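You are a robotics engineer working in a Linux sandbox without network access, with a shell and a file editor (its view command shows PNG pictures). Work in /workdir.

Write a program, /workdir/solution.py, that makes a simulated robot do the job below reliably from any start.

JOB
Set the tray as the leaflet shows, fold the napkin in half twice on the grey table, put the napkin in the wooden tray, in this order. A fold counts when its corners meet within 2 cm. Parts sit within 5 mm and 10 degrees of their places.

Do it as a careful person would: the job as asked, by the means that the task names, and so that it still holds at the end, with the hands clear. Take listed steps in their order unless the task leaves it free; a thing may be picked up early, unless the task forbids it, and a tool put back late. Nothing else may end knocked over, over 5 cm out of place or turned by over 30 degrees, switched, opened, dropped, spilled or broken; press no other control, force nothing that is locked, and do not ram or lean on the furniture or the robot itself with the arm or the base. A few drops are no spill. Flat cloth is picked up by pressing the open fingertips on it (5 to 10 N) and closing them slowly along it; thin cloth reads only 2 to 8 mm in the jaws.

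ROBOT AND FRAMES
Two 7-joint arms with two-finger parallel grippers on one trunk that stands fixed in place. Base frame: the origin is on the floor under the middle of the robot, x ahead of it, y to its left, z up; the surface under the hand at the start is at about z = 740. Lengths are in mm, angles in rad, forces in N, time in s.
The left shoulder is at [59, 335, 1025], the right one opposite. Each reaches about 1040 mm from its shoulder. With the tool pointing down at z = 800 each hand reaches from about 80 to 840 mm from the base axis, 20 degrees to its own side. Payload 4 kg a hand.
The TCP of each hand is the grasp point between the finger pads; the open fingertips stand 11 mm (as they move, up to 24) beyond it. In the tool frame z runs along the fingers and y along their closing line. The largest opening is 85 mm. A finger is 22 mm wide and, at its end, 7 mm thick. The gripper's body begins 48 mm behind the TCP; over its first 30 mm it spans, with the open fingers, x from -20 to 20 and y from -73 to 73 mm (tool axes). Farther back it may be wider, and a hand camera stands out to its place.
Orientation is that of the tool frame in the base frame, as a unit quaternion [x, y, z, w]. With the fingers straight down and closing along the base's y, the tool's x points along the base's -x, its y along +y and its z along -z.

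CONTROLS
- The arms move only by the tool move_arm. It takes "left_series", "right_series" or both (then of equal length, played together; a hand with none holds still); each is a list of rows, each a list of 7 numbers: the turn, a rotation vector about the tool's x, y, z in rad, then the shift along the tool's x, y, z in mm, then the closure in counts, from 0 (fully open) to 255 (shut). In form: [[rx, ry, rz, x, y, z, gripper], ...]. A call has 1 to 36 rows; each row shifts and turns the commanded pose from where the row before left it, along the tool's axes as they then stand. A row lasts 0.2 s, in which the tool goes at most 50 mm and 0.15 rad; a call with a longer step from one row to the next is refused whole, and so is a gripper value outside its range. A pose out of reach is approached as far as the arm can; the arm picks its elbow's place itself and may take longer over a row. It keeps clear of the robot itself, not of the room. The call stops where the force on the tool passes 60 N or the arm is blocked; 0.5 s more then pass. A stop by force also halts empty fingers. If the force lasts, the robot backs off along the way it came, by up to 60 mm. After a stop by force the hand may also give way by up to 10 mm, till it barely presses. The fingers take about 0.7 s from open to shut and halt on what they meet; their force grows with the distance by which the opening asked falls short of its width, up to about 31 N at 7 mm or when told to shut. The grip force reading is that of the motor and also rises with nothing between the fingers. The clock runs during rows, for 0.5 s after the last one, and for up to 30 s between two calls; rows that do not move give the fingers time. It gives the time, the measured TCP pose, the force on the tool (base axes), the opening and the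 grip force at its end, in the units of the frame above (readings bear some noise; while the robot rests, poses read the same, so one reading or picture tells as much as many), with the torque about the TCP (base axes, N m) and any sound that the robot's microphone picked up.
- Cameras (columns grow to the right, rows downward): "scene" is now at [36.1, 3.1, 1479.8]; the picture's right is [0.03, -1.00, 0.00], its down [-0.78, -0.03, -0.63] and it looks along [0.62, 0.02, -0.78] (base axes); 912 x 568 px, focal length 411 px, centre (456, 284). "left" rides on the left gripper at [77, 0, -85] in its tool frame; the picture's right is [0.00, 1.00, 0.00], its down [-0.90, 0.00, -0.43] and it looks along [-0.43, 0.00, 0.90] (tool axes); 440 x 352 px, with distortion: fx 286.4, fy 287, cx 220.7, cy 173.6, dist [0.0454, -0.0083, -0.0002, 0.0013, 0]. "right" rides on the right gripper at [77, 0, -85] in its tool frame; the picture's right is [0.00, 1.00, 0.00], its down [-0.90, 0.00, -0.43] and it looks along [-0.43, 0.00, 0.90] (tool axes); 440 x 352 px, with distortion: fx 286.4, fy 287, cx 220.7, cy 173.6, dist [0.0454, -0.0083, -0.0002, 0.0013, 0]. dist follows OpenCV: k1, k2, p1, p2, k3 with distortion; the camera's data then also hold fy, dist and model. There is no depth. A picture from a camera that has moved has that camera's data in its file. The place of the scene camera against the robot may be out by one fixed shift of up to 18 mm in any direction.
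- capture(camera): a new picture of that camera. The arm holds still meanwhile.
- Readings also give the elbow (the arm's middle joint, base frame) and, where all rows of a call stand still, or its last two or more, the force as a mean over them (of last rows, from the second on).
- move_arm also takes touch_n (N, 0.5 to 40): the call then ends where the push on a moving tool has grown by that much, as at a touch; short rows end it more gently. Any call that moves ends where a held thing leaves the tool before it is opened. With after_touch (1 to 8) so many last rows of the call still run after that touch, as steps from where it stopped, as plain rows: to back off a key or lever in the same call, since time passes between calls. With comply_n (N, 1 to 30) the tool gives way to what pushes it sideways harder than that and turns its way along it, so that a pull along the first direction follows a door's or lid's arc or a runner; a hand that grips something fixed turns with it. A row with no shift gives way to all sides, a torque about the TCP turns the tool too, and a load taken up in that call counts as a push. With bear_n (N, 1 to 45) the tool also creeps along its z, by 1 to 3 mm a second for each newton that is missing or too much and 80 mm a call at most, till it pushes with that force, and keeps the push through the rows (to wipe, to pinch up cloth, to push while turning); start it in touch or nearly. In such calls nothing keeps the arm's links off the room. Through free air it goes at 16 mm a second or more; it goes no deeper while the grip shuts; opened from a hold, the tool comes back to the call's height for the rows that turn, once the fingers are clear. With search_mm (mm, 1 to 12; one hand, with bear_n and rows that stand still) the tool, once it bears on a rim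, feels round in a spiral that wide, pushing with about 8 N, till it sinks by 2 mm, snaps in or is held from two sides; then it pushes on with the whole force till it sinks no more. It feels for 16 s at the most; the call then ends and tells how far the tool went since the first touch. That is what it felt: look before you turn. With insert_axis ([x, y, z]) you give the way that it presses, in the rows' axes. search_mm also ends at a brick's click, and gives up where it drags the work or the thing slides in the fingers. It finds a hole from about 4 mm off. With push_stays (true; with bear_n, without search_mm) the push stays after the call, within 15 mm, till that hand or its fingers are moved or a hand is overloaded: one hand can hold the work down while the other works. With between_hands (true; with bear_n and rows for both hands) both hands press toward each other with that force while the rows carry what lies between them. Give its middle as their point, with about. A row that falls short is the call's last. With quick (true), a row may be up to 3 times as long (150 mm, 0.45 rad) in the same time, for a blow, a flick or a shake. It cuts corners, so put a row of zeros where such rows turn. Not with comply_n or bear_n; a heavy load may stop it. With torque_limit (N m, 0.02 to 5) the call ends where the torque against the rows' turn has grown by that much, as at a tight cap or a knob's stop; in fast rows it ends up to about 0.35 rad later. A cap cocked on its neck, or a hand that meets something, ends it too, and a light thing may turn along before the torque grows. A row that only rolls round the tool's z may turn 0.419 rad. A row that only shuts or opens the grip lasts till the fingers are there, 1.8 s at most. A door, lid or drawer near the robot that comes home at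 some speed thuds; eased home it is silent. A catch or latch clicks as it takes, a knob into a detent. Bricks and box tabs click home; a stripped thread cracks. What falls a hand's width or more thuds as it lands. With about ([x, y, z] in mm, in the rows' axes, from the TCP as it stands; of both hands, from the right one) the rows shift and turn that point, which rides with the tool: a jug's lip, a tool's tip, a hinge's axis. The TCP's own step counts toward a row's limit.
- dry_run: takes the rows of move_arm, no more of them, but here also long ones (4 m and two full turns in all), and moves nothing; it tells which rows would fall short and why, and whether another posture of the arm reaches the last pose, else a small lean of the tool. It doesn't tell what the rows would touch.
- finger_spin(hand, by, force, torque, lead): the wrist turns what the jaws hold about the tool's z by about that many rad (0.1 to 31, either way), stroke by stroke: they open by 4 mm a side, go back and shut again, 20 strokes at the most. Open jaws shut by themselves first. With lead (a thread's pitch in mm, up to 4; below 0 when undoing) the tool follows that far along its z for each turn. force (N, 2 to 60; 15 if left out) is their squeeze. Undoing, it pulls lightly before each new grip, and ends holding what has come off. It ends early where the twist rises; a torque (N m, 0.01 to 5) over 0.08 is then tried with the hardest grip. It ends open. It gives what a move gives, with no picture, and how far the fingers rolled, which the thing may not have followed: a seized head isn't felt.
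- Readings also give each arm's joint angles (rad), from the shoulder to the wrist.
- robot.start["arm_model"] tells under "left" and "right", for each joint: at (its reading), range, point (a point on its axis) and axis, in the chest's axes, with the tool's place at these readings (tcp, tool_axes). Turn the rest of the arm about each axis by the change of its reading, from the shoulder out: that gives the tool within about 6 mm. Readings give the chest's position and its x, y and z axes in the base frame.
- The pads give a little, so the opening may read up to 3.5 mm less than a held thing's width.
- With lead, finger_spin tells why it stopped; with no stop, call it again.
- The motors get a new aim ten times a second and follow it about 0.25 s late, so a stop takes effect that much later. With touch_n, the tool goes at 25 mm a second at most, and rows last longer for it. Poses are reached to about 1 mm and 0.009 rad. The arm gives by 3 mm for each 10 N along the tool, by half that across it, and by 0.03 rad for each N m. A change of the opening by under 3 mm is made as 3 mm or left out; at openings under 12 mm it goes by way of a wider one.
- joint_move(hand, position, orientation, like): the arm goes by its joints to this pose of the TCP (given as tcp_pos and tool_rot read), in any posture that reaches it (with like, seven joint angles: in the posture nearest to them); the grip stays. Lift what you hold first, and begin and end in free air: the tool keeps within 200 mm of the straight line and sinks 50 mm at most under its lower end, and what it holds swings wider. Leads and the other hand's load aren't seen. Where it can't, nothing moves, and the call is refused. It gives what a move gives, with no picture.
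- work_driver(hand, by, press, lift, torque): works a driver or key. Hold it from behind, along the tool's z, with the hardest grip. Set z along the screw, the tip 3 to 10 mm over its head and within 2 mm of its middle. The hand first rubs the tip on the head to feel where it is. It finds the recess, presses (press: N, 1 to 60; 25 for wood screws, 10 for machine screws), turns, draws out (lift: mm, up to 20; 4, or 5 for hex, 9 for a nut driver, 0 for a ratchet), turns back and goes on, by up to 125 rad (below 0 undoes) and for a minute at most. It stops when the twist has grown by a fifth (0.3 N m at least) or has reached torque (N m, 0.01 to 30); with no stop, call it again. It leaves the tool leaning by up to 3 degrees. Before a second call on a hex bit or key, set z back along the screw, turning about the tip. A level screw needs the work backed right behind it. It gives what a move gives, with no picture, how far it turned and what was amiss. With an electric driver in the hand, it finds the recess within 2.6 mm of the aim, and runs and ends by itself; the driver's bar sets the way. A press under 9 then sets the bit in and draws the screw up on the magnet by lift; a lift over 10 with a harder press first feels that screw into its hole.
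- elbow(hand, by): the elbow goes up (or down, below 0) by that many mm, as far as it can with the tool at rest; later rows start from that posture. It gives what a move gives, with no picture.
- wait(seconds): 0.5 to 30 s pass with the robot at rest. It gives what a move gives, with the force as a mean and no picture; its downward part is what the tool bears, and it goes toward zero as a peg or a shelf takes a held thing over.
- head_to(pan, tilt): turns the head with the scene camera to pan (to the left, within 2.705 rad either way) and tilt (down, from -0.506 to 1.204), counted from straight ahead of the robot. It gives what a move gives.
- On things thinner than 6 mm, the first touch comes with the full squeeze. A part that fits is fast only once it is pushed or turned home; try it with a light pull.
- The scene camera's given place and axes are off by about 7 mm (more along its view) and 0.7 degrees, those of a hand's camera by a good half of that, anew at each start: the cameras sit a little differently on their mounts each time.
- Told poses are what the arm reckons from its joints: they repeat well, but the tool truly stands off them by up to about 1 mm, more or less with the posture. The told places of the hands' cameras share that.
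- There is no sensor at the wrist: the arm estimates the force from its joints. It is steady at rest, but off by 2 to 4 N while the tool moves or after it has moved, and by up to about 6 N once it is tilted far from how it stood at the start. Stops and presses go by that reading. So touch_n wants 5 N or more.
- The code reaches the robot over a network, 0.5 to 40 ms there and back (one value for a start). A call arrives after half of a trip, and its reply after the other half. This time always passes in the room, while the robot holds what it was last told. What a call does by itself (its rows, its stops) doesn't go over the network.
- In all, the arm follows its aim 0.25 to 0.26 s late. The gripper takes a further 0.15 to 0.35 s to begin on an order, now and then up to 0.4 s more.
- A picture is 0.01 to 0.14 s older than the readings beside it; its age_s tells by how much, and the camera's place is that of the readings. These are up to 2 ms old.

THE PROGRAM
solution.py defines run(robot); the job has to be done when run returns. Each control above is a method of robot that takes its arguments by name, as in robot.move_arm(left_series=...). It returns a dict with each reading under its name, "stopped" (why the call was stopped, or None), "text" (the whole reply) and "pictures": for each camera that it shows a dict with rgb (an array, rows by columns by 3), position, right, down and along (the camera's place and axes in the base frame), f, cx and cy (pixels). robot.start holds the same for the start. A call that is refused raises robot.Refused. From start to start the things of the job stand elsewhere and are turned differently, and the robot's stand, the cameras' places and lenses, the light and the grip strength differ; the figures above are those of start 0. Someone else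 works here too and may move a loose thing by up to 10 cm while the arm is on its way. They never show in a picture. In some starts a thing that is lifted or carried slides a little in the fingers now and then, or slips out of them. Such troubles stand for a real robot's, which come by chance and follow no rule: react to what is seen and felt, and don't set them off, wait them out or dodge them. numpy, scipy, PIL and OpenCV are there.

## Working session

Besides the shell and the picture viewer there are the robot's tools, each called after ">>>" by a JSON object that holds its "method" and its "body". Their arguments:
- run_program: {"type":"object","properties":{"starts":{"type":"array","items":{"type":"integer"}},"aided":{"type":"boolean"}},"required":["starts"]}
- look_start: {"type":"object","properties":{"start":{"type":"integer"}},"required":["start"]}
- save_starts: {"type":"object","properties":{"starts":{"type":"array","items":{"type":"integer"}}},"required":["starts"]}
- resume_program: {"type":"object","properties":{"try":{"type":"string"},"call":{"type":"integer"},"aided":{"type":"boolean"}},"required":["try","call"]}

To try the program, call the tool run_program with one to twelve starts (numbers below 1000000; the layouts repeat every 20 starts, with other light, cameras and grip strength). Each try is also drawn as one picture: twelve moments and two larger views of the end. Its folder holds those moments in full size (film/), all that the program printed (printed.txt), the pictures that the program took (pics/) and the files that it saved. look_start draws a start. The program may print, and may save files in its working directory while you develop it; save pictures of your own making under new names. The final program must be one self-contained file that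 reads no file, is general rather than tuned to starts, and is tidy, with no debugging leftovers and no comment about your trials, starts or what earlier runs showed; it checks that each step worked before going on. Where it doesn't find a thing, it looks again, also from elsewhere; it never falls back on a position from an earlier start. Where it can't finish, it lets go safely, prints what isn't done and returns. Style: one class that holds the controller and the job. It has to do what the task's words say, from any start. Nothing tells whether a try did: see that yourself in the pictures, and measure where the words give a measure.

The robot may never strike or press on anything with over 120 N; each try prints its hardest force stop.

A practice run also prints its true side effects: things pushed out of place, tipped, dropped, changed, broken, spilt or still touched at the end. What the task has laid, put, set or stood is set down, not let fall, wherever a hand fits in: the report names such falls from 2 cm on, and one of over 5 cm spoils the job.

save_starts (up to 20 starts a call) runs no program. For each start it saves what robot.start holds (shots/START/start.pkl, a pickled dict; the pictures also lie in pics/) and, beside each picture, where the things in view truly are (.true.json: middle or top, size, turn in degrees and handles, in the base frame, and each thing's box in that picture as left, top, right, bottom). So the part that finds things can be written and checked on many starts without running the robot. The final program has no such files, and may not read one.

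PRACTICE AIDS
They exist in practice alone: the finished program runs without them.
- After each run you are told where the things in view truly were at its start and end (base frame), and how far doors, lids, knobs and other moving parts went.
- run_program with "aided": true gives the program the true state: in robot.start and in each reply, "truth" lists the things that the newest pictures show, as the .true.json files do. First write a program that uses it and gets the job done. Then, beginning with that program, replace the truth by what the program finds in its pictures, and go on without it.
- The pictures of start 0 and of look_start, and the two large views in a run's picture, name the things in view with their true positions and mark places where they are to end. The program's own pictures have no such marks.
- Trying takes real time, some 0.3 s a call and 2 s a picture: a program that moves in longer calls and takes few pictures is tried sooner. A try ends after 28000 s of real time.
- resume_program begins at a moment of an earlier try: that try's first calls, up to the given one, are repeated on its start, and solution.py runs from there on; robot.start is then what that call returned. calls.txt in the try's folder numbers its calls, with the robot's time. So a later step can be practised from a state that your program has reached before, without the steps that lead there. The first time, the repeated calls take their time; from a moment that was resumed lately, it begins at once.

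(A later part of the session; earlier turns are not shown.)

>>> {"method": "run_program", "body": {"starts": [512,513,514,515,516,517,518,519,523,526,543,529]}}

```text
start 512: the program ran to its end; ended at 683 s after 337 calls; force stops 0; side effects: none; picture: runs/084_start512/film.png
truly, at the start (base frame, mm): breakfast tray middle [616.0, -148.0, 751.0], turned -91.0 degrees; egg cup middle [341.0, -107.0, 758.0], turned 84.0 degrees; boiled egg middle [366.0, 189.0, 768.0], turned 38.0 degrees; egg cup middle [444.0, -159.0, 758.0], turned 91.0 degrees; boiled egg middle [440.0, -83.0, 772.0], turned 96.0 degrees; egg spoon middle [404.0, -214.0, 748.0], turned -88.0 degrees; egg spoon middle [410.0, -295.0, 748.0], turned -116.0 degrees; salt pot middle [348.0, -380.0, 768.0], turned -77.0 degrees; pepper pot middle [404.0, -379.0, 768.0], turned -15.0 degrees; mustard pot middle [536.0, -391.0, 757.0], turned 106.0 degrees; mustard lid middle [374.0, 94.0, 754.0], turned 9.0 degrees; napkin middle [592.0, 283.0, 740.0], its own corners [[413.0, 415.0, 741.0], [460.0, 116.0, 741.0], [761.0, 157.0, 741.0], [714.0, 456.0, 741.0]], 100% lying open; grey table top [647.0, 34.0, 740.0], turned 90.0 degrees; wooden tray top [618.0, -68.0, 748.0], turned -91.0 degrees; pulp holder middle [436.0, -46.0, 749.0], turned 96.0 degrees
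truly, at the end (base frame, mm): breakfast tray middle [616.0, -148.0, 751.0], turned -91.0 degrees; egg cup middle [617.0, -210.0, 770.0], turned 50.0 degrees; boiled egg middle [616.0, -210.0, 796.0], turned -13.0 degrees; egg cup middle [542.0, -209.0, 770.0], turned 56.0 degrees; boiled egg middle [542.0, -208.0, 796.0], turned 78.0 degrees; egg spoon middle [580.0, -265.0, 760.0], turned -91.0 degrees; egg spoon middle [579.0, -305.0, 760.0], turned -91.0 degrees; salt pot middle [692.0, -200.0, 780.0], turned -19.0 degrees; pepper pot middle [692.0, -250.0, 780.0], turned 44.0 degrees; mustard pot middle [692.0, -300.0, 769.0], turned 115.0 degrees; mustard lid middle [693.0, -300.0, 793.0], turned -42.0 degrees; napkin middle [616.0, -63.0, 751.0], its own corners [[551.0, 11.0, 751.0], [546.0, 10.0, 751.0], [549.0, 9.0, 750.0], [552.0, 9.0, 749.0]], 27% lying open; grey table top [647.0, 34.0, 740.0], turned 90.0 degrees; wooden tray top [618.0, -68.0, 748.0], turned -91.0 degrees; breakfast leaflet middle [883.0, -157.0, 873.0], turned -90.0 degrees

start 513: the program ran to its end; ended at 754 s after 352 calls; force stops 0; side effects: none; picture: runs/084_start513/film.png
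truly, at the start (base frame, mm): breakfast tray middle [659.0, -137.0, 751.0], turned -92.0 degrees; egg cup middle [403.0, -153.0, 758.0], turned 92.0 degrees; boiled egg middle [409.0, 40.0, 772.0], turned 85.0 degrees; egg cup middle [490.0, -140.0, 758.0], turned 89.0 degrees; boiled egg middle [403.0, -34.0, 772.0], turned 85.0 degrees; egg spoon middle [460.0, -214.0, 748.0], turned -100.0 degrees; egg spoon middle [458.0, -293.0, 748.0], turned -97.0 degrees; salt pot middle [453.0, -370.0, 768.0], turned -73.0 degrees; pepper pot middle [386.0, -405.0, 768.0], turned -19.0 degrees; mustard pot middle [603.0, -386.0, 757.0], turned -42.0 degrees; mustard lid middle [401.0, 203.0, 754.0], turned -108.0 degrees; napkin middle [605.0, 246.0, 740.0], its own corners [[455.0, 410.0, 741.0], [442.0, 108.0, 741.0], [745.0, 88.0, 741.0], [759.0, 391.0, 741.0]], 100% lying open; grey table top [697.0, 34.0, 740.0], turned 90.0 degrees; wooden tray top [661.0, -57.0, 748.0], turned -92.0 degrees; pulp holder middle [406.0, 3.0, 749.0], turned 85.0 degrees; breakfast leaflet middle [920.0, -190.0, 873.0], turned -92.0 degrees
truly, at the end (base frame, mm): breakfast tray middle [659.0, -137.0, 751.0], turned -92.0 degrees; egg cup middle [659.0, -200.0, 770.0], turned 50.0 degrees; boiled egg middle [584.0, -197.0, 796.0], turned 61.0 degrees; egg cup middle [585.0, -198.0, 770.0], turned 81.0 degrees; boiled egg middle [659.0, -200.0, 796.0], turned 52.0 degrees; egg spoon middle [622.0, -254.0, 760.0], turned -92.0 degrees; egg spoon middle [621.0, -294.0, 760.0], turned -92.0 degrees; salt pot middle [735.0, -190.0, 780.0], turned -14.0 degrees; pepper pot middle [734.0, -239.0, 780.0], turned 49.0 degrees; mustard pot middle [732.0, -290.0, 769.0], turned -35.0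 degrees; mustard lid middle [733.0, -291.0, 793.0], turned -168.0 degrees; napkin middle [660.0, -53.0, 751.0], its own corners [[595.0, 22.0, 752.0], [596.0, 20.0, 751.0], [590.0, 21.0, 749.0], [593.0, 23.0, 749.0]], 27% lying open; grey table top [697.0, 34.0, 740.0], turned 90.0 degrees; wooden tray top [661.0, -57.0, 748.0], turned -92.0 degrees; breakfast leaflet middle [920.0, -190.0, 873.0], turned -92.0 degrees

start 514: the program ran to its end; ended at 707 s after 337 calls; force stops 0; side effects: none; picture: runs/084_start514/film.png
truly, at the start (base frame, mm): breakfast tray middle [710.0, -150.0, 751.0], turned -94.0 degrees; egg cup middle [421.0, -44.0, 758.0], turned 157.0 degrees; boiled egg middle [520.0, 32.0, 772.0], turned 84.0 degrees; egg cup middle [506.0, -146.0, 758.0], turned 106.0 degrees; boiled egg middle [513.0, -42.0, 772.0], turned 84.0 degrees; egg spoon middle [471.0, -210.0, 748.0], turned -97.0 degrees; egg spoon middle [495.0, -264.0, 748.0], turned -88.0 degrees; salt pot middle [434.0, -386.0, 768.0], turned 130.0 degrees; pepper pot middle [460.0, -316.0, 768.0], turned 122.0 degrees; mustard pot middle [520.0, -330.0, 757.0], turned 90.0 degrees; mustard lid middle [477.0, 215.0, 754.0], turned -40.0 degrees; napkin middle [686.0, 256.0, 740.0], its own corners [[531.0, 415.0, 741.0], [528.0, 113.0, 741.0], [832.0, 104.0, 741.0], [834.0, 406.0, 741.0]], 100% lying open; grey table top [747.0, 34.0, 740.0], turned 90.0 degrees; wooden tray top [716.0, -71.0, 748.0], turned -94.0 degrees; pulp holder middle [517.0, -5.0, 749.0], turned 84.0 degrees
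truly, at the end (base frame, mm): breakfast tray middle [710.0, -150.0, 751.0], turned -94.0 degrees; egg cup middle [706.0, -213.0, 770.0], turned 121.0 degrees; boiled egg middle [632.0, -205.0, 796.0], turned 58.0 degrees; egg cup middle [633.0, -206.0, 770.0], turned 88.0 degrees; boiled egg middle [705.0, -213.0, 796.0], turned 59.0 degrees; egg spoon middle [663.0, -305.0, 760.0], turned -94.0 degrees; egg spoon middle [666.0, -266.0, 760.0], turned -94.0 degrees; salt pot middle [784.0, -206.0, 780.0], turned -180.0 degrees; pepper pot middle [780.0, -257.0, 780.0], turned 173.0 degrees; mustard pot middle [776.0, -305.0, 769.0], turned 90.0 degrees; mustard lid middle [775.0, -305.0, 793.0], turned -92.0 degrees; napkin middle [714.0, -68.0, 751.0], its own corners [[654.0, 13.0, 751.0], [654.0, 11.0, 750.0], [649.0, 10.0, 749.0], [652.0, 11.0, 749.0]], 27% lying open; grey table top [747.0, 34.0, 740.0], turned 90.0 degrees; wooden tray top [716.0, -71.0, 748.0], turned -94.0 degrees; breakfast leaflet middle [975.0, -146.0, 873.0], turned -89.0 degrees

start 515: the program ran to its end; ended at 761 s after 349 calls; force stops 0; side effects: none; picture: runs/084_start515/film.png
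truly, at the start (base frame, mm): breakfast tray middle [598.0, -92.0, 751.0], turned -87.0 degrees; egg cup middle [389.0, -93.0, 758.0], turned 67.0 degrees; boiled egg middle [389.0, 59.0, 772.0], turned 88.0 degrees; egg cup middle [349.0, -324.0, 758.0], turned -102.0 degrees; boiled egg middle [387.0, -15.0, 772.0], turned 88.0 degrees; egg spoon middle [399.0, -179.0, 748.0], turned -98.0 degrees; egg spoon middle [316.0, -219.0, 748.0], turned 178.0 degrees; salt pot middle [597.0, -337.0, 768.0], turned 112.0 degrees; pepper pot middle [376.0, -244.0, 768.0], turned 87.0 degrees; mustard pot middle [433.0, -279.0, 757.0], turned -72.0 degrees; mustard lid middle [333.0, 150.0, 754.0], turned -107.0 degrees; napkin middle [551.0, 303.0, 740.0], its own corners [[372.0, 435.0, 741.0], [419.0, 136.0, 741.0], [720.0, 177.0, 741.0], [673.0, 476.0, 741.0]], 100% lying open; grey table top [647.0, 84.0, 740.0], turned 90.0 degrees; wooden tray top [594.0, -12.0, 748.0], turned -87.0 degrees; pulp holder middle [388.0, 22.0, 749.0], turned 88.0 degrees
truly, at the end (base frame, mm): breakfast tray middle [598.0, -92.0, 751.0], turned -87.0 degrees; egg cup middle [530.0, -157.0, 770.0], turned 32.0 degrees; boiled egg middle [530.0, -158.0, 796.0], turned 54.0 degrees; egg cup middle [603.0, -154.0, 770.0], turned -85.0 degrees; boiled egg middle [604.0, -154.0, 796.0], turned 63.0 degrees; egg spoon middle [569.0, -212.0, 760.0], turned -87.0 degrees; egg spoon middle [571.0, -252.0, 760.0], turned -88.0 degrees; salt pot middle [679.0, -137.0, 780.0], turned 159.0 degrees; pepper pot middle [681.0, -188.0, 780.0], turned 130.0 degrees; mustard pot middle [684.0, -238.0, 769.0], turned -68.0 degrees; mustard lid middle [684.0, -238.0, 793.0], turned -159.0 degrees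; napkin middle [592.0, -11.0, 751.0], its own corners [[523.0, 60.0, 751.0], [525.0, 59.0, 750.0], [517.0, 60.0, 749.0], [521.0, 62.0, 749.0]], 27% lying open; grey table top [647.0, 84.0, 740.0], turned 90.0 degrees; wooden tray top [594.0, -12.0, 748.0], turned -87.0 degrees; breakfast leaflet middle [868.0, -110.0, 873.0], turned -91.0 degrees

start 516: the program ran to its end; ended at 778 s after 356 calls; force stops 0; side effects: none; picture: runs/084_start516/film.png
truly, at the start (base frame, mm): breakfast tray middle [698.0, -53.0, 751.0], turned -91.0 degrees; egg cup middle [444.0, -41.0, 758.0], turned 100.0 degrees; boiled egg middle [459.0, 116.0, 772.0], turned 84.0 degrees; egg cup middle [537.0, -56.0, 758.0], turned 96.0 degrees; boiled egg middle [451.0, 43.0, 772.0], turned 84.0 degrees; egg spoon middle [468.0, -117.0, 748.0], turned -97.0 degrees; egg spoon middle [495.0, -164.0, 748.0], turned -88.0 degrees; salt pot middle [444.0, -211.0, 768.0], turned -84.0 degrees; pepper pot middle [501.0, -277.0, 768.0], turned 13.0 degrees; mustard pot middle [599.0, -297.0, 757.0], turned -131.0 degrees; mustard lid middle [449.0, 274.0, 754.0], turned 3.0 degrees; napkin middle [682.0, 334.0, 740.0], its own corners [[546.0, 510.0, 741.0], [508.0, 210.0, 741.0], [809.0, 166.0, 741.0], [846.0, 466.0, 741.0]], 100% lying open; grey table top [747.0, 134.0, 740.0], turned 90.0 degrees; wooden tray top [699.0, 27.0, 748.0], turned -91.0 degrees; pulp holder middle [455.0, 80.0, 749.0], turned 84.0 degrees
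truly, at the end (base frame, mm): breakfast tray middle [698.0, -53.0, 751.0], turned -91.0 degrees; egg cup middle [624.0, -114.0, 770.0], turned 83.0 degrees; boiled egg middle [699.0, -116.0, 796.0], turned 54.0 degrees; egg cup middle [698.0, -116.0, 770.0], turned 78.0 degrees; boiled egg middle [625.0, -114.0, 796.0], turned 58.0 degrees; egg spoon middle [660.0, -211.0, 760.0], turned -91.0 degrees; egg spoon middle [661.0, -171.0, 760.0], turned -91.0 degrees; salt pot middle [775.0, -106.0, 780.0], turned -41.0 degrees; pepper pot middle [774.0, -156.0, 780.0], turned 54.0 degrees; mustard pot middle [772.0, -206.0, 769.0], turned -123.0 degrees; mustard lid middle [772.0, -206.0, 793.0], turned -48.0 degrees; napkin middle [697.0, 26.0, 751.0], its own corners [[631.0, 106.0, 749.0], [633.0, 110.0, 749.0], [630.0, 96.0, 749.0], [634.0, 96.0, 749.0]], 27% lying open; grey table top [747.0, 134.0, 740.0], turned 90.0 degrees; wooden tray top [699.0, 27.0, 748.0], turned -91.0 degrees

start 517: the program ran to its end; ended at 707 s after 337 calls; force stops 0; side effects: none; picture: runs/084_start517/film.png
truly, at the start (base frame, mm): breakfast tray middle [722.0, -145.0, 751.0], turned -88.0 degrees; egg cup middle [541.0, -78.0, 758.0], turned 63.0 degrees; boiled egg middle [456.0, 61.0, 772.0], turned 94.0 degrees; egg cup middle [485.0, -377.0, 758.0], turned -68.0 degrees; boiled egg middle [460.0, -91.0, 768.0], turned -126.0 degrees; egg spoon middle [511.0, -180.0, 748.0], turned -95.0 degrees; egg spoon middle [528.0, -271.0, 748.0], turned -102.0 degrees; salt pot middle [555.0, -339.0, 768.0], turned 70.0 degrees; pepper pot middle [441.0, -313.0, 768.0], turned 86.0 degrees; mustard pot middle [671.0, -387.0, 757.0], turned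 81.0 degrees; mustard lid middle [459.0, 149.0, 754.0], turned -66.0 degrees; napkin middle [691.0, 238.0, 740.0], its own corners [[545.0, 405.0, 741.0], [525.0, 104.0, 741.0], [828.0, 77.0, 741.0], [848.0, 379.0, 741.0]], 100% lying open; grey table top [747.0, 34.0, 740.0], turned 90.0 degrees; wooden tray top [719.0, -65.0, 748.0], turned -88.0 degrees; pulp holder middle [458.0, 24.0, 749.0], turned 94.0 degrees
truly, at the end (base frame, mm): breakfast tray middle [722.0, -145.0, 751.0], turned -88.0 degrees; egg cup middle [725.0, -207.0, 770.0], turned 46.0 degrees; boiled egg middle [725.0, -207.0, 796.0], turned 59.0 degrees; egg cup middle [651.0, -209.0, 770.0], turned -51.0 degrees; boiled egg middle [651.0, -210.0, 796.0], turned -155.0 degrees; egg spoon middle [692.0, -264.0, 760.0], turned -88.0 degrees; egg spoon middle [693.0, -304.0, 760.0], turned -88.0 degrees; salt pot middle [801.0, -193.0, 780.0], turned 118.0 degrees; pepper pot middle [803.0, -243.0, 780.0], turned 91.0 degrees; mustard pot middle [804.0, -292.0, 769.0], turned 81.0 degrees; mustard lid middle [804.0, -292.0, 793.0], turned -118.0 degrees; napkin middle [717.0, -64.0, 752.0], its own corners [[650.0, 10.0, 752.0], [652.0, 8.0, 751.0], [644.0, 8.0, 749.0], [647.0, 10.0, 749.0]], 27% lying open; grey table top [747.0, 34.0, 740.0], turned 90.0 degrees; wooden tray top [719.0, -65.0, 748.0], turned -88.0 degrees; breakfast leaflet middle [968.0, -152.0, 873.0], turned -89.0 degrees

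start 518: the program ran to its end; ended at 692 s after 334 calls; force stops 0; side effects: none; picture: runs/084_start518/film.png
truly, at the start (base frame, mm): breakfast tray middle [679.0, -93.0, 751.0], turned -85.0 degrees; egg cup middle [377.0, -107.0, 758.0], turned -8.0 degrees; boiled egg middle [415.0, 56.0, 772.0], turned 108.0 degrees; egg cup middle [453.0, -108.0, 758.0], turned 83.0 degrees; boiled egg middle [438.0, -15.0, 772.0], turned 108.0 degrees; egg spoon middle [437.0, -171.0, 748.0], turned -89.0 degrees; egg spoon middle [438.0, -238.0, 748.0], turned -87.0 degrees; salt pot middle [383.0, -324.0, 768.0], turned 156.0 degrees; pepper pot middle [501.0, -287.0, 768.0], turned 113.0 degrees; mustard pot middle [491.0, -351.0, 757.0], turned 139.0 degrees; mustard lid middle [405.0, 136.0, 754.0], turned -88.0 degrees; napkin middle [637.0, 301.0, 740.0], its own corners [[497.0, 474.0, 741.0], [466.0, 173.0, 741.0], [768.0, 135.0, 741.0], [799.0, 436.0, 741.0]], 100% lying open; grey table top [697.0, 84.0, 740.0], turned 90.0 degrees; wooden tray top [672.0, -13.0, 748.0], turned -85.0 degrees; pulp holder middle [426.0, 21.0, 749.0], turned 108.0 degrees; breakfast leaflet middle [924.0, -61.0, 873.0], turned -90.0 degrees
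truly, at the end (base frame, mm): breakfast tray middle [679.0, -93.0, 751.0], turned -85.0 degrees; egg cup middle [687.0, -155.0, 770.0], turned -25.0 degrees; boiled egg middle [686.0, -155.0, 796.0], turned 74.0 degrees; egg cup middle [614.0, -161.0, 770.0], turned 76.0 degrees; boiled egg middle [615.0, -161.0, 796.0], turned 82.0 degrees; egg spoon middle [655.0, -213.0, 760.0], turned -85.0 degrees; egg spoon middle [659.0, -253.0, 760.0], turned -85.0 degrees; salt pot middle [761.0, -136.0, 780.0], turned -153.0 degrees; pepper pot middle [766.0, -186.0, 780.0], turned 164.0 degrees; mustard pot middle [770.0, -235.0, 769.0], turned 131.0 degrees; mustard lid middle [771.0, -234.0, 793.0], turned -131.0 degrees; napkin middle [670.0, -9.0, 751.0], its own corners [[598.0, 63.0, 751.0], [599.0, 62.0, 750.0], [594.0, 58.0, 749.0], [598.0, 60.0, 749.0]], 26% lying open; grey table top [697.0, 84.0, 740.0], turned 90.0 degrees; wooden tray top [672.0, -13.0, 748.0], turned -85.0 degrees

start 519: the program ran to its end; ended at 769 s after 360 calls; force stops 0; side effects: none; picture: runs/084_start519/film.png
truly, at the start (base frame, mm): breakfast tray middle [723.0, -129.0, 751.0], turned -90.0 degrees; egg cup middle [469.0, -70.0, 758.0], turned 69.0 degrees; boiled egg middle [472.0, 190.0, 768.0], turned 94.0 degrees; egg cup middle [554.0, -150.0, 758.0], turned 64.0 degrees; boiled egg middle [552.0, -62.0, 772.0], turned 93.0 degrees; egg spoon middle [475.0, -221.0, 748.0], turned -92.0 degrees; egg spoon middle [649.0, -410.0, 748.0], turned -166.0 degrees; salt pot middle [530.0, -282.0, 768.0], turned 95.0 degrees; pepper pot middle [465.0, -319.0, 768.0], turned -1.0 degrees; mustard pot middle [528.0, -342.0, 757.0], turned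 144.0 degrees; mustard lid middle [474.0, 105.0, 754.0], turned 82.0 degrees; napkin middle [706.0, 262.0, 740.0], its own corners [[578.0, 443.0, 741.0], [528.0, 145.0, 741.0], [827.0, 89.0, 741.0], [877.0, 387.0, 741.0]], 100% lying open; grey table top [747.0, 34.0, 740.0], turned 90.0 degrees; wooden tray top [724.0, -49.0, 748.0], turned -90.0 degrees; pulp holder middle [550.0, -25.0, 749.0], turned 93.0 degrees
truly, at the end (base frame, mm): breakfast tray middle [723.0, -129.0, 751.0], turned -90.0 degrees; egg cup middle [724.0, -192.0, 770.0], turned 43.0 degrees; boiled egg middle [724.0, -192.0, 796.0], turned 53.0 degrees; egg cup middle [651.0, -191.0, 770.0], turned 46.0 degrees; boiled egg middle [652.0, -191.0, 796.0], turned 85.0 degrees; egg spoon middle [687.0, -287.0, 760.0], turned -91.0 degrees; egg spoon middle [688.0, -246.0, 760.0], turned -90.0 degrees; salt pot middle [800.0, -181.0, 780.0], turned 138.0 degrees; pepper pot middle [801.0, -230.0, 780.0], turned 51.0 degrees; mustard pot middle [800.0, -280.0, 769.0], turned 144.0 degrees; mustard lid middle [800.0, -281.0, 793.0], turned 41.0 degrees; napkin middle [727.0, -47.0, 752.0], its own corners [[658.0, 35.0, 749.0], [655.0, 33.0, 749.0], [665.0, 22.0, 749.0], [668.0, 24.0, 749.0]], 27% lying open; grey table top [747.0, 34.0, 740.0], turned 90.0 degrees; wooden tray top [724.0, -49.0, 748.0], turned -90.0 degrees; breakfast leaflet middle [981.0, -178.0, 873.0], turned -89.0 degrees

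start 523: the program ran to its end; ended at 701 s after 335 calls; force stops 0; side effects: none; picture: runs/084_start523/film.png
truly, at the start (base frame, mm): breakfast tray middle [603.0, -129.0, 751.0], turned -91.0 degrees; egg cup middle [537.0, -404.0, 758.0], turned 169.0 degrees; boiled egg middle [355.0, 156.0, 768.0], turned 179.0 degrees; egg cup middle [406.0, -152.0, 758.0], turned 102.0 degrees; boiled egg middle [369.0, -68.0, 772.0], turned 92.0 degrees; egg spoon middle [354.0, -217.0, 748.0], turned 82.0 degrees; egg spoon middle [395.0, -264.0, 748.0], turned -88.0 degrees; salt pot middle [369.0, -375.0, 768.0], turned -112.0 degrees; pepper pot middle [370.0, -316.0, 768.0], turned -131.0 degrees; mustard pot middle [435.0, -346.0, 757.0], turned -53.0 degrees; mustard lid middle [302.0, 87.0, 754.0], turned -159.0 degrees; napkin middle [601.0, 273.0, 740.0], its own corners [[424.0, 407.0, 741.0], [466.0, 108.0, 741.0], [768.0, 144.0, 741.0], [726.0, 444.0, 741.0]], 100% lying open; grey table top [647.0, 34.0, 740.0], turned 90.0 degrees; wooden tray top [604.0, -49.0, 748.0], turned -91.0 degrees; pulp holder middle [368.0, -31.0, 749.0], turned 92.0 degrees
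truly, at the end (base frame, mm): breakfast tray middle [603.0, -129.0, 751.0], turned -91.0 degrees; egg cup middle [531.0, -189.0, 770.0], turned -165.0 degrees; boiled egg middle [606.0, -190.0, 796.0], turned 136.0 degrees; egg cup middle [605.0, -190.0, 770.0], turned 93.0 degrees; boiled egg middle [532.0, -190.0, 796.0], turned 65.0 degrees; egg spoon middle [567.0, -287.0, 760.0], turned -91.0 degrees; egg spoon middle [568.0, -246.0, 760.0], turned -91.0 degrees; salt pot middle [682.0, -180.0, 780.0], turned -53.0 degrees; pepper pot middle [680.0, -230.0, 780.0], turned -80.0 degrees; mustard pot middle [680.0, -279.0, 769.0], turned -43.0 degrees; mustard lid middle [681.0, -279.0, 793.0], turned 149.0 degrees; napkin middle [604.0, -48.0, 751.0], its own corners [[541.0, 32.0, 752.0], [545.0, 30.0, 751.0], [536.0, 29.0, 750.0], [539.0, 29.0, 749.0]], 26% lying open; grey table top [647.0, 34.0, 740.0], turned 90.0 degrees; wooden tray top [604.0, -49.0, 748.0], turned -91.0 degrees; breakfast leaflet middle [853.0, -160.0, 873.0], turned -87.0 degrees

start 526: the program ran to its end; ended at 726 s after 353 calls; force stops 0; side effects: none; picture: runs/084_start526/film.png
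truly, at the start (base frame, mm): breakfast tray middle [580.0, -93.0, 751.0], turned 93.0 degrees; egg cup middle [398.0, -15.0, 758.0], turned 114.0 degrees; boiled egg middle [313.0, 108.0, 772.0], turned 85.0 degrees; egg cup middle [374.0, -98.0, 758.0], turned 99.0 degrees; boiled egg middle [306.0, 34.0, 772.0], turned 85.0 degrees; egg spoon middle [320.0, -165.0, 748.0], turned -84.0 degrees; egg spoon middle [323.0, -381.0, 748.0], turned 171.0 degrees; salt pot middle [334.0, -277.0, 768.0], turned -170.0 degrees; pepper pot middle [419.0, -210.0, 768.0], turned -90.0 degrees; mustard pot middle [393.0, -312.0, 757.0], turned 60.0 degrees; mustard lid middle [308.0, 180.0, 754.0], turned -77.0 degrees; napkin middle [512.0, 347.0, 740.0], its own corners [[354.0, 503.0, 741.0], [357.0, 200.0, 741.0], [660.0, 198.0, 741.0], [657.0, 500.0, 741.0]], 100% lying open; grey table top [597.0, 84.0, 740.0], turned 90.0 degrees; wooden tray top [584.0, -173.0, 748.0], turned 93.0 degrees; pulp holder middle [309.0, 71.0, 749.0], turned 85.0 degrees; breakfast leaflet middle [827.0, -97.0, 873.0], turned -92.0 degrees
truly, at the end (base frame, mm): breakfast tray middle [580.0, -93.0, 751.0], turned 93.0 degrees; egg cup middle [575.0, -30.0, 770.0], turned 107.0 degrees; boiled egg middle [575.0, -30.0, 796.0], turned 59.0 degrees; egg cup middle [649.0, -28.0, 770.0], turned 91.0 degrees; boiled egg middle [649.0, -27.0, 796.0], turned 51.0 degrees; egg spoon middle [607.0, 26.0, 760.0], turned 93.0 degrees; egg spoon middle [606.0, 66.0, 760.0], turned 93.0 degrees; salt pot middle [498.0, -47.0, 780.0], turned -126.0 degrees; pepper pot middle [497.0, 3.0, 780.0], turned -43.0 degrees; mustard pot middle [493.0, 53.0, 769.0], turned 103.0 degrees; mustard lid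 middle [494.0, 54.0, 793.0], turned -94.0 degrees; napkin middle [582.0, -173.0, 752.0], its own corners [[515.0, -98.0, 752.0], [517.0, -100.0, 751.0], [509.0, -101.0, 749.0], [512.0, -100.0, 749.0]], 27% lying open; grey table top [597.0, 84.0, 740.0], turned 90.0 degrees; wooden tray top [584.0, -173.0, 748.0], turned 93.0 degrees; breakfast leaflet middle [827.0, -97.0, 873.0], turned -92.0 degrees

start 543: the program ran to its end; ended at 772 s after 355 calls; force stops 0; side effects: none; picture: runs/084_start543/film.png
truly, at the start (base frame, mm): breakfast tray middle [603.0, -129.0, 751.0], turned -91.0 degrees; egg cup middle [537.0, -404.0, 758.0], turned 169.0 degrees; boiled egg middle [355.0, 156.0, 768.0], turned 179.0 degrees; egg cup middle [406.0, -152.0, 758.0], turned 102.0 degrees; boiled egg middle [369.0, -68.0, 772.0], turned 92.0 degrees; egg spoon middle [354.0, -217.0, 748.0], turned 82.0 degrees; egg spoon middle [395.0, -264.0, 748.0], turned -88.0 degrees; salt pot middle [369.0, -375.0, 768.0], turned -112.0 degrees; pepper pot middle [370.0, -316.0, 768.0], turned -131.0 degrees; mustard pot middle [435.0, -346.0, 757.0], turned -53.0 degrees; mustard lid middle [302.0, 87.0, 754.0], turned -159.0 degrees; napkin middle [601.0, 273.0, 740.0], its own corners [[424.0, 407.0, 741.0], [466.0, 108.0, 741.0], [768.0, 144.0, 741.0], [726.0, 444.0, 741.0]], 100% lying open; grey table top [647.0, 34.0, 740.0], turned 90.0 degrees; wooden tray top [604.0, -49.0, 748.0], turned -91.0 degrees; pulp holder middle [368.0, -31.0, 749.0], turned 92.0 degrees; breakfast leaflet middle [853.0, -160.0, 873.0], turned -87.0 degrees
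truly, at the end (base frame, mm): breakfast tray middle [603.0, -129.0, 751.0], turned -91.0 degrees; egg cup middle [531.0, -190.0, 770.0], turned -167.0 degrees; boiled egg middle [604.0, -190.0, 796.0], turned 145.0 degrees; egg cup middle [604.0, -190.0, 770.0], turned 92.0 degrees; boiled egg middle [532.0, -190.0, 796.0], turned 65.0 degrees; egg spoon middle [566.0, -286.0, 760.0], turned -91.0 degrees; egg spoon middle [567.0, -246.0, 760.0], turned -91.0 degrees; salt pot middle [681.0, -180.0, 780.0], turned -52.0 degrees; pepper pot middle [681.0, -229.0, 780.0], turned -115.0 degrees; mustard pot middle [680.0, -280.0, 769.0], turned -43.0 degrees; mustard lid middle [680.0, -281.0, 793.0], turned 149.0 degrees; napkin middle [603.0, -47.0, 751.0], its own corners [[533.0, 30.0, 750.0], [537.0, 30.0, 749.0], [534.0, 24.0, 749.0], [538.0, 26.0, 749.0]], 27% lying open; grey table top [647.0, 34.0, 740.0], turned 90.0 degrees; wooden tray top [604.0, -49.0, 748.0], turned -91.0 degrees; breakfast leaflet middle [853.0, -160.0, 873.0], turned -87.0 degrees

start 529: the program ran to its end; ended at 676 s after 324 calls; force stops 0; side effects: none; picture: runs/084_start529/film.png
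truly, at the start (base frame, mm): breakfast tray middle [732.0, -153.0, 751.0], turned -92.0 degrees; egg cup middle [449.0, -112.0, 758.0], turned -99.0 degrees; boiled egg middle [538.0, 18.0, 772.0], turned 94.0 degrees; egg cup middle [558.0, -134.0, 758.0], turned 99.0 degrees; boiled egg middle [543.0, -56.0, 772.0], turned 94.0 degrees; egg spoon middle [519.0, -205.0, 748.0], turned -99.0 degrees; egg spoon middle [494.0, -260.0, 748.0], turned -90.0 degrees; salt pot middle [466.0, -349.0, 768.0], turned -73.0 degrees; pepper pot middle [473.0, -405.0, 768.0], turned -174.0 degrees; mustard pot middle [570.0, -339.0, 757.0], turned -60.0 degrees; mustard lid middle [474.0, 97.0, 754.0], turned -102.0 degrees; napkin middle [697.0, 264.0, 740.0], its own corners [[605.0, 465.0, 741.0], [501.0, 181.0, 741.0], [784.0, 72.0, 741.0], [887.0, 356.0, 741.0]], 100% lying open; grey table top [747.0, 34.0, 740.0], turned 90.0 degrees; wooden tray top [735.0, -73.0, 748.0], turned -92.0 degrees; pulp holder middle [541.0, -19.0, 749.0], turned 94.0 degrees
truly, at the end (base frame, mm): breakfast tray middle [732.0, -153.0, 751.0], turned -92.0 degrees; egg cup middle [733.0, -215.0, 770.0], turned -116.0 degrees; boiled egg middle [733.0, -215.0, 796.0], turned 59.0 degrees; egg cup middle [658.0, -212.0, 770.0], turned 49.0 degrees; boiled egg middle [659.0, -212.0, 796.0], turned 77.0 degrees; egg spoon middle [693.0, -270.0, 760.0], turned -92.0 degrees; egg spoon middle [693.0, -310.0, 760.0], turned -92.0 degrees; salt pot middle [808.0, -207.0, 780.0], turned -21.0 degrees; pepper pot middle [807.0, -256.0, 780.0], turned -72.0 degrees; mustard pot middle [805.0, -307.0, 769.0], turned -60.0 degrees; mustard lid middle [805.0, -307.0, 793.0], turned -144.0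 degrees; napkin middle [738.0, -64.0, 752.0], its own corners [[671.0, 9.0, 752.0], [674.0, 8.0, 751.0], [664.0, 5.0, 749.0], [668.0, 6.0, 749.0]], 27% lying open; grey table top [747.0, 34.0, 740.0], turned 90.0 degrees; wooden tray top [735.0, -73.0, 748.0], turned -92.0 degrees; breakfast leaflet middle [977.0, -152.0, 873.0], turned -91.0 degrees
```

```bash
cd /workdir; cmp solution.py src/final.txt && echo same; wc solution.py; sed -n 1,260p solution.py
```

```text
same
 1350  8988 73572 solution.py
"""Set the breakfast tray, fold the napkin in half twice and lay it in the tray.

Lengths are in mm, angles in rad, forces in N; places are in the robot's base frame.
"""
from operator import itemgetter
from types import SimpleNamespace as Record

import cv2
import numpy as np
from scipy.ndimage import map_coordinates
from scipy.optimize import least_squares
from scipy.spatial.transform import Rotation

X, Y, Z = np.eye(3)
TABLE = 740.0

# The robot.
HANDS = ("left", "right")
SHOULDER = {"left": np.array([59, 335, 1025.0]), "right": np.array([59, -335, 1025.0])}
UPPER_ARM, FOREARM, HAND = 420.8, 314.3, 309.0
NEAREST, FARTHEST = 265.0, 712.0  # usable distances from shoulder to wrist
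CAMERA_AT, CAMERA_AXIS = np.array([77, 0, -85.0]), np.array([-0.43, 0, 0.903])
OPEN = 85.0


def unit(v):
    return np.asarray(v, float) / np.linalg.norm(v)


def flat(v):
    return np.array([v[0], v[1], 0.0])


def left_of(v):
    return np.array([-v[1], v[0], 0.0])


def heading(v):
    return np.arctan2(v[1], v[0])


def toward(angle):
    return np.array([np.cos(angle), np.sin(angle), 0.0])


def wrap(angle):
    return (angle + np.pi) % (2 * np.pi) - np.pi


def apart(a, b):
    """Level distance between points."""
    return np.linalg.norm(np.asarray(a)[..., :2] - np.asarray(b)[..., :2], axis=-1)


def grid(*axes):
    return np.stack(np.meshgrid(*axes, indexing="ij"), -1).reshape(-1, len(axes)).astype(float)


def tool(yaw, lean=0.0, side=0.0):
    """Tool axes: fingers down, camera toward yaw, leaning away from the camera and sideways."""
    c, s = np.cos(yaw), np.sin(yaw)
    return np.array([[c, s, 0], [s, -c, 0], [0, 0, -1]]) @ Rotation.from_rotvec([side, lean, 0]).as_matrix()


def tool_angles(axes):
    """Yaw, lean and side of these tool axes."""
    up = axes.T @ -Z
    axis = np.cross(up, Z)
    tilt = axis * np.arctan2(np.linalg.norm(axis), up[2]) / max(np.linalg.norm(axis), 1e-9)
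    upright = axes @ Rotation.from_rotvec(-tilt).as_matrix()
    return np.array([heading(upright[:, 0]), tilt[1], tilt[0]])


def tilted(axes, lean):
    """The axes with the wrist leant along a level vector, by its length."""
    return Rotation.from_rotvec(np.cross(Z, flat(lean))).as_matrix() @ axes


def pointing(direction, lean):
    """Tool axes with the fingers leaning out toward a direction, one of them above the other."""
    return tilted(tool(direction + np.pi / 2), -lean * toward(direction))


def fingertip(opening):
    """How far the fingertips stand beyond the TCP."""
    return np.sqrt(56.8 ** 2 - (37 - (OPEN - opening) / 2) ** 2) - 32


def ring(x, y, rx, ry, height, count=20):
    """Points of an ellipse, each as x, y, height and the angle of its outward normal."""
    a = np.arange(count) * 2 * np.pi / count
    normal = np.arctan2(rx * np.sin(a), ry * np.cos(a))
    return np.c_[x + rx * np.cos(a), y + ry * np.sin(a), np.full(count, height), normal]


def circles(*sizes):
    return np.vstack([np.zeros((0, 4))] + [ring(0, 0, r, r, height) for r, height in sizes])


def box(x, y, length, width, height, step=7, corner=3):
    """Points of a rectangle without its rounded corners, in the form that ring gives."""
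    def spread(size):
        return np.linspace(corner - size / 2, size / 2 - corner, max(2, round(size / step)))
    points = []
    for s in (-1, 1):
        points += [(x + t, y + s * width / 2, height, s * np.pi / 2) for t in spread(length)]
        points += [(x + s * length / 2, y + t, height, (1 - s) * np.pi / 2) for t in spread(width)]
    return np.array(points)


# The tray, in its own frame: x toward the insert, y toward the row of pots.
POT_PLACES = {"mustard pot": (150, 78.5), "pepper pot": (100, 78.5), "salt pot": (50, 78.5)}
CUP_PLACES = ((62, 2.3), (62, -71.8))
SPOON_PLACES = ((118, -32.8), (158, -32.8))
COMPARTMENT, INSERT_EDGE = (-80, 0), 21
SIDINGS = grid([-145, -15], [-48, 48])  # places in the compartment for a part that is in the way
TRAY_FLOOR, RECESS_FLOOR, INSERT_TOP, TRAY_RIM = 8.0, 12.0, 16.0, 22.0
LID_SEAT, EGG_SEAT, HOLDER_SEAT = 27.0, 16.0, 4.0  # heights above the foot of what bears them
RECESSES = np.vstack([ring(*at, 18, 18, INSERT_TOP, 24) for at in POT_PLACES.values()]
                     + [ring(*at, 24.5, 24.5, INSERT_TOP, 24) for at in CUP_PLACES]
                     + [box(*at, 27, 114, INSERT_TOP, corner=9) for at in SPOON_PLACES])


def shape_of(hue, rims, height, discs, body=None, seam=None, spots=None, width=0.0, pivot=13.0, offset=0.0):
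    """How a kind of thing looks and how it is gripped; heights count from its foot."""
    return Record(
        hue=hue, height=height,
        rims=rims,  # edges that show when it is upright
        discs=discs,  # x and radius of the discs that stand for it as an obstacle
        body=body,  # radius and height along the profile of a round thing
        seam=seam,  # those of a line round it that tells its ends apart
        spots=spots,  # points of any other thing that have its hue
        width=width,  # between the fingers
        pivot=pivot,  # height of the grip, which a tilt is taken to be about
        offset=offset,  # of the grip along its x
        sinking=pivot - width / 2)  # how much lower the pivot is when the thing lies on its side


BOWL, HANDLE = 37.0, -20.5  # their middles along a spoon
SHAPES = {
    "cup": shape_of("blue", circles((20.4, 35.5), (11, 15)), 36, [(0, 24)], width=48, pivot=28,
                    body=[(23, 35.5), (21, 0)]),
    "mustard": shape_of("red", circles((17.4, 33.5), (14.1, 33.5)), 34, [(0, 17.5)], width=35, pivot=25,
                        body=[(17, 34), (13, 0)]),
    "egg": shape_of("grey", circles(), 56, [(0, 21.5)], width=43, pivot=30,
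                    body=[(2.5, 55.5), (7.5, 53.7), (12.1, 50.3), (16.1, 45.4), (19.2, 39.3), (21.1, 32.5),
                          (21.7, 25.3), (20.9, 18.9), (18.9, 13), (15.7, 7.8), (11.6, 3.7), (6.8, 0.9)]),
    "shaker": shape_of("grey", circles((11.1, 56)), 57, [(0, 15)], width=30, pivot=36,
                       body=[(10.8, 57.3), (14.3, 53.5), (15.2, 47), (13.4, 0)], seam=[(15, 44.3)]),
    "lid": shape_of("red", np.vstack([ring(0, 0, 17.3, 17.3, 8, 32), ring(0, 0, 7, 7, 21, 8)]), 28, [(0, 17.5)],
                    width=14, pivot=21, spots=circles((12, 10))),
    "spoon": shape_of("yellow", np.vstack([ring(BOWL, 0, 15.5, 11, 6), box(HANDLE, 0, 64, 12, 14)]), 16,
                      [(-45, 8), (-30, 8), (-15, 8), (3, 8), (BOWL, 14)], width=12, offset=-8,
                      spots=box(HANDLE, 0, 54, 4, 16)),
    "bowl": shape_of("grey", ring(BOWL, 0, 15.5, 11, 6), 8, [], spots=ring(BOWL, 0, 8, 5, 5, 8)),
    "holder": shape_of("grey", box(0, 0, 132, 60, 18, corner=10), 18, [(x, 33) for x in (-42, -14, 14, 42)],
                       spots=box(0, 0, 120, 50, 18, 30)),
    "tray": shape_of("wood", np.vstack([RECESSES[::3], box(0, 0, 380, 230, TRAY_RIM - 3, 20, 20)]), TRAY_RIM, [],
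                     spots=box(0, 0, 320, 170, INSERT_TOP, 60, 20)),
}
PART_COUNTS = {"cup": 2, "mustard": 1, "lid": 1, "spoon": 2, "egg": 2, "shaker": 2}
GOOD_MATCH = {"cup": 0.3, "mustard": 0.4, "lid": 0.42, "spoon": 0.4, "bowl": 0.35, "egg": 0.35, "shaker": 0.3}
GOOD_LYING_MATCH = 0.43
STILL_THERE = 0.25  # least match of a part that has been set
LEAST_TILT = 0.12  # an egg that leans less counts as upright

# The napkin.
NAPKIN = 303.0  # length of a side
PINCH, PRESS = 45.0, 8.0  # opening and force for pinching up a tuck
OVERHANG = 26.0  # how far corners stand over the table's edge to be clamped
CLAMP_DEPTH = 28.0  # how far the fingertips pass them
CLAMP_HEADING, CLAMP_LEAN = np.pi / 2 - 0.2, 0.9


class BreakfastJob:
    """The controller and the job. A step that cannot be finished raises RuntimeError."""

    def __init__(self, robot):
        self.robot = robot
        self.now = robot.start
        self.asked = dict.fromkeys(HANDS, OPEN)  # the opening last asked of each gripper
        self.mount = {camera: np.zeros(6) for camera in HANDS + ("scene",)}  # camera corrections
        self.grey = {}  # the table's colour in each camera
        self.front = None  # x of the table's front edge
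        self.tray = None
        self.holder = None
        self.parts = []
        self.napkin = None
        self.lane = None  # y from which on the table is free for the napkin

    # ------------------------------------------------------------------ motion

    def pose(self, hand):
        return (np.array(self.now[hand + "_tcp_pos"], float),
                Rotation.from_quat(self.now[hand + "_tool_rot"]).as_matrix())

    def opening(self, hand):
        return self.now[hand + "_gripper_width"]

    def waypoints(self, hand, way):
        """States (position, tool angles, opening) from the present one along the way.

        A waypoint is (position, axes, opening, least number of rows); what is None or left
        out stays. The yaw keeps within half a turn of the arm's direction, as the wrist does.
        """
        last = [*self.pose(hand), self.asked[hand]]
        states = []
        for point in [()] + list(way):
            for i, value in enumerate(point[:3]):
                if value is not None:
                    last[i] = value
            angles, arm = tool_angles(last[1]), heading(last[0] - SHOULDER[hand])
            angles[0] = arm + wrap(angles[0] - arm)
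            states.append(np.r_[last[0], angles, last[2]])
        return states

    def move(self, ways, step=25.0, turn=0.12, **options):
        """Moves each hand along its way, in step with the other. Tells why it stopped, if so."""
        states = {hand: self.waypoints(hand, way) for hand, way in ways.items()}
        rows = {hand: [] for hand in ways}
        for i, points in enumerate(zip(*ways.values())):
            changes = np.array([path[i + 1] - path[i] for path in states.values()])
            count = int(np.ceil(max(np.linalg.norm(changes[:, :3], axis=1).max() / step,
                                    np.linalg.norm(changes[:, 3:6], axis=1).max() / turn,
                                    *[point[3] if len(point) > 3 else 1 for point in points])))
            for hand, path in states.items():
                between = np.linspace(path[i], path[i + 1], count + 1)
                for a, b in zip(between, between[1:]):
                    axes = tool(*a[3:6])
                    spin = Rotation.from_matrix(axes.T @ tool(*b[3:6])).as_rotvec()
                    closure = np.clip(3 * (OPEN - b[6]), 0, 255)
                    rows[hand].append(np.r_[spin, axes.T @ (b[:3] - a[:3]), closure].tolist())
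        for hand, path in states.items():
            self.asked[hand] = path[-1][6]
        for i in range(0, len(next(iter(rows.values()))), 36):
            series = {hand + "_series": its[i:i + 36] for hand, its in rows.items()}
            self.now = self.robot.move_arm(**series, **options)
            if self.now["stopped"]:
                return self.now["stopped"]
        return None

    def go(self, hand, *way, **options):
        return self.move({hand: way}, **options)

    def grip(self, hand, opening):
        self.go(hand, (None, None, opening))

    @staticmethod
    def stretch(hand, position, axes):
        return np.linalg.norm(position - HAND * axes[:, 2] - SHOULDER[hand])

    @staticmethod
    def posture(hand, position, axes, most_twist=np.pi):
        """Joint angles near this pose with the elbow straight above the arm's line.

        The wrist bends the other way where the forearm would twist by more than most_twist.
        """
        wrist = position - HAND * axes[:, 2] - SHOULDER[hand]
        span = np.clip(np.linalg.norm(wrist), NEAREST - 20, UPPER_ARM + FOREARM - 2)
        arm, mirror = heading(wrist), 1 if hand == "right" else -1
```

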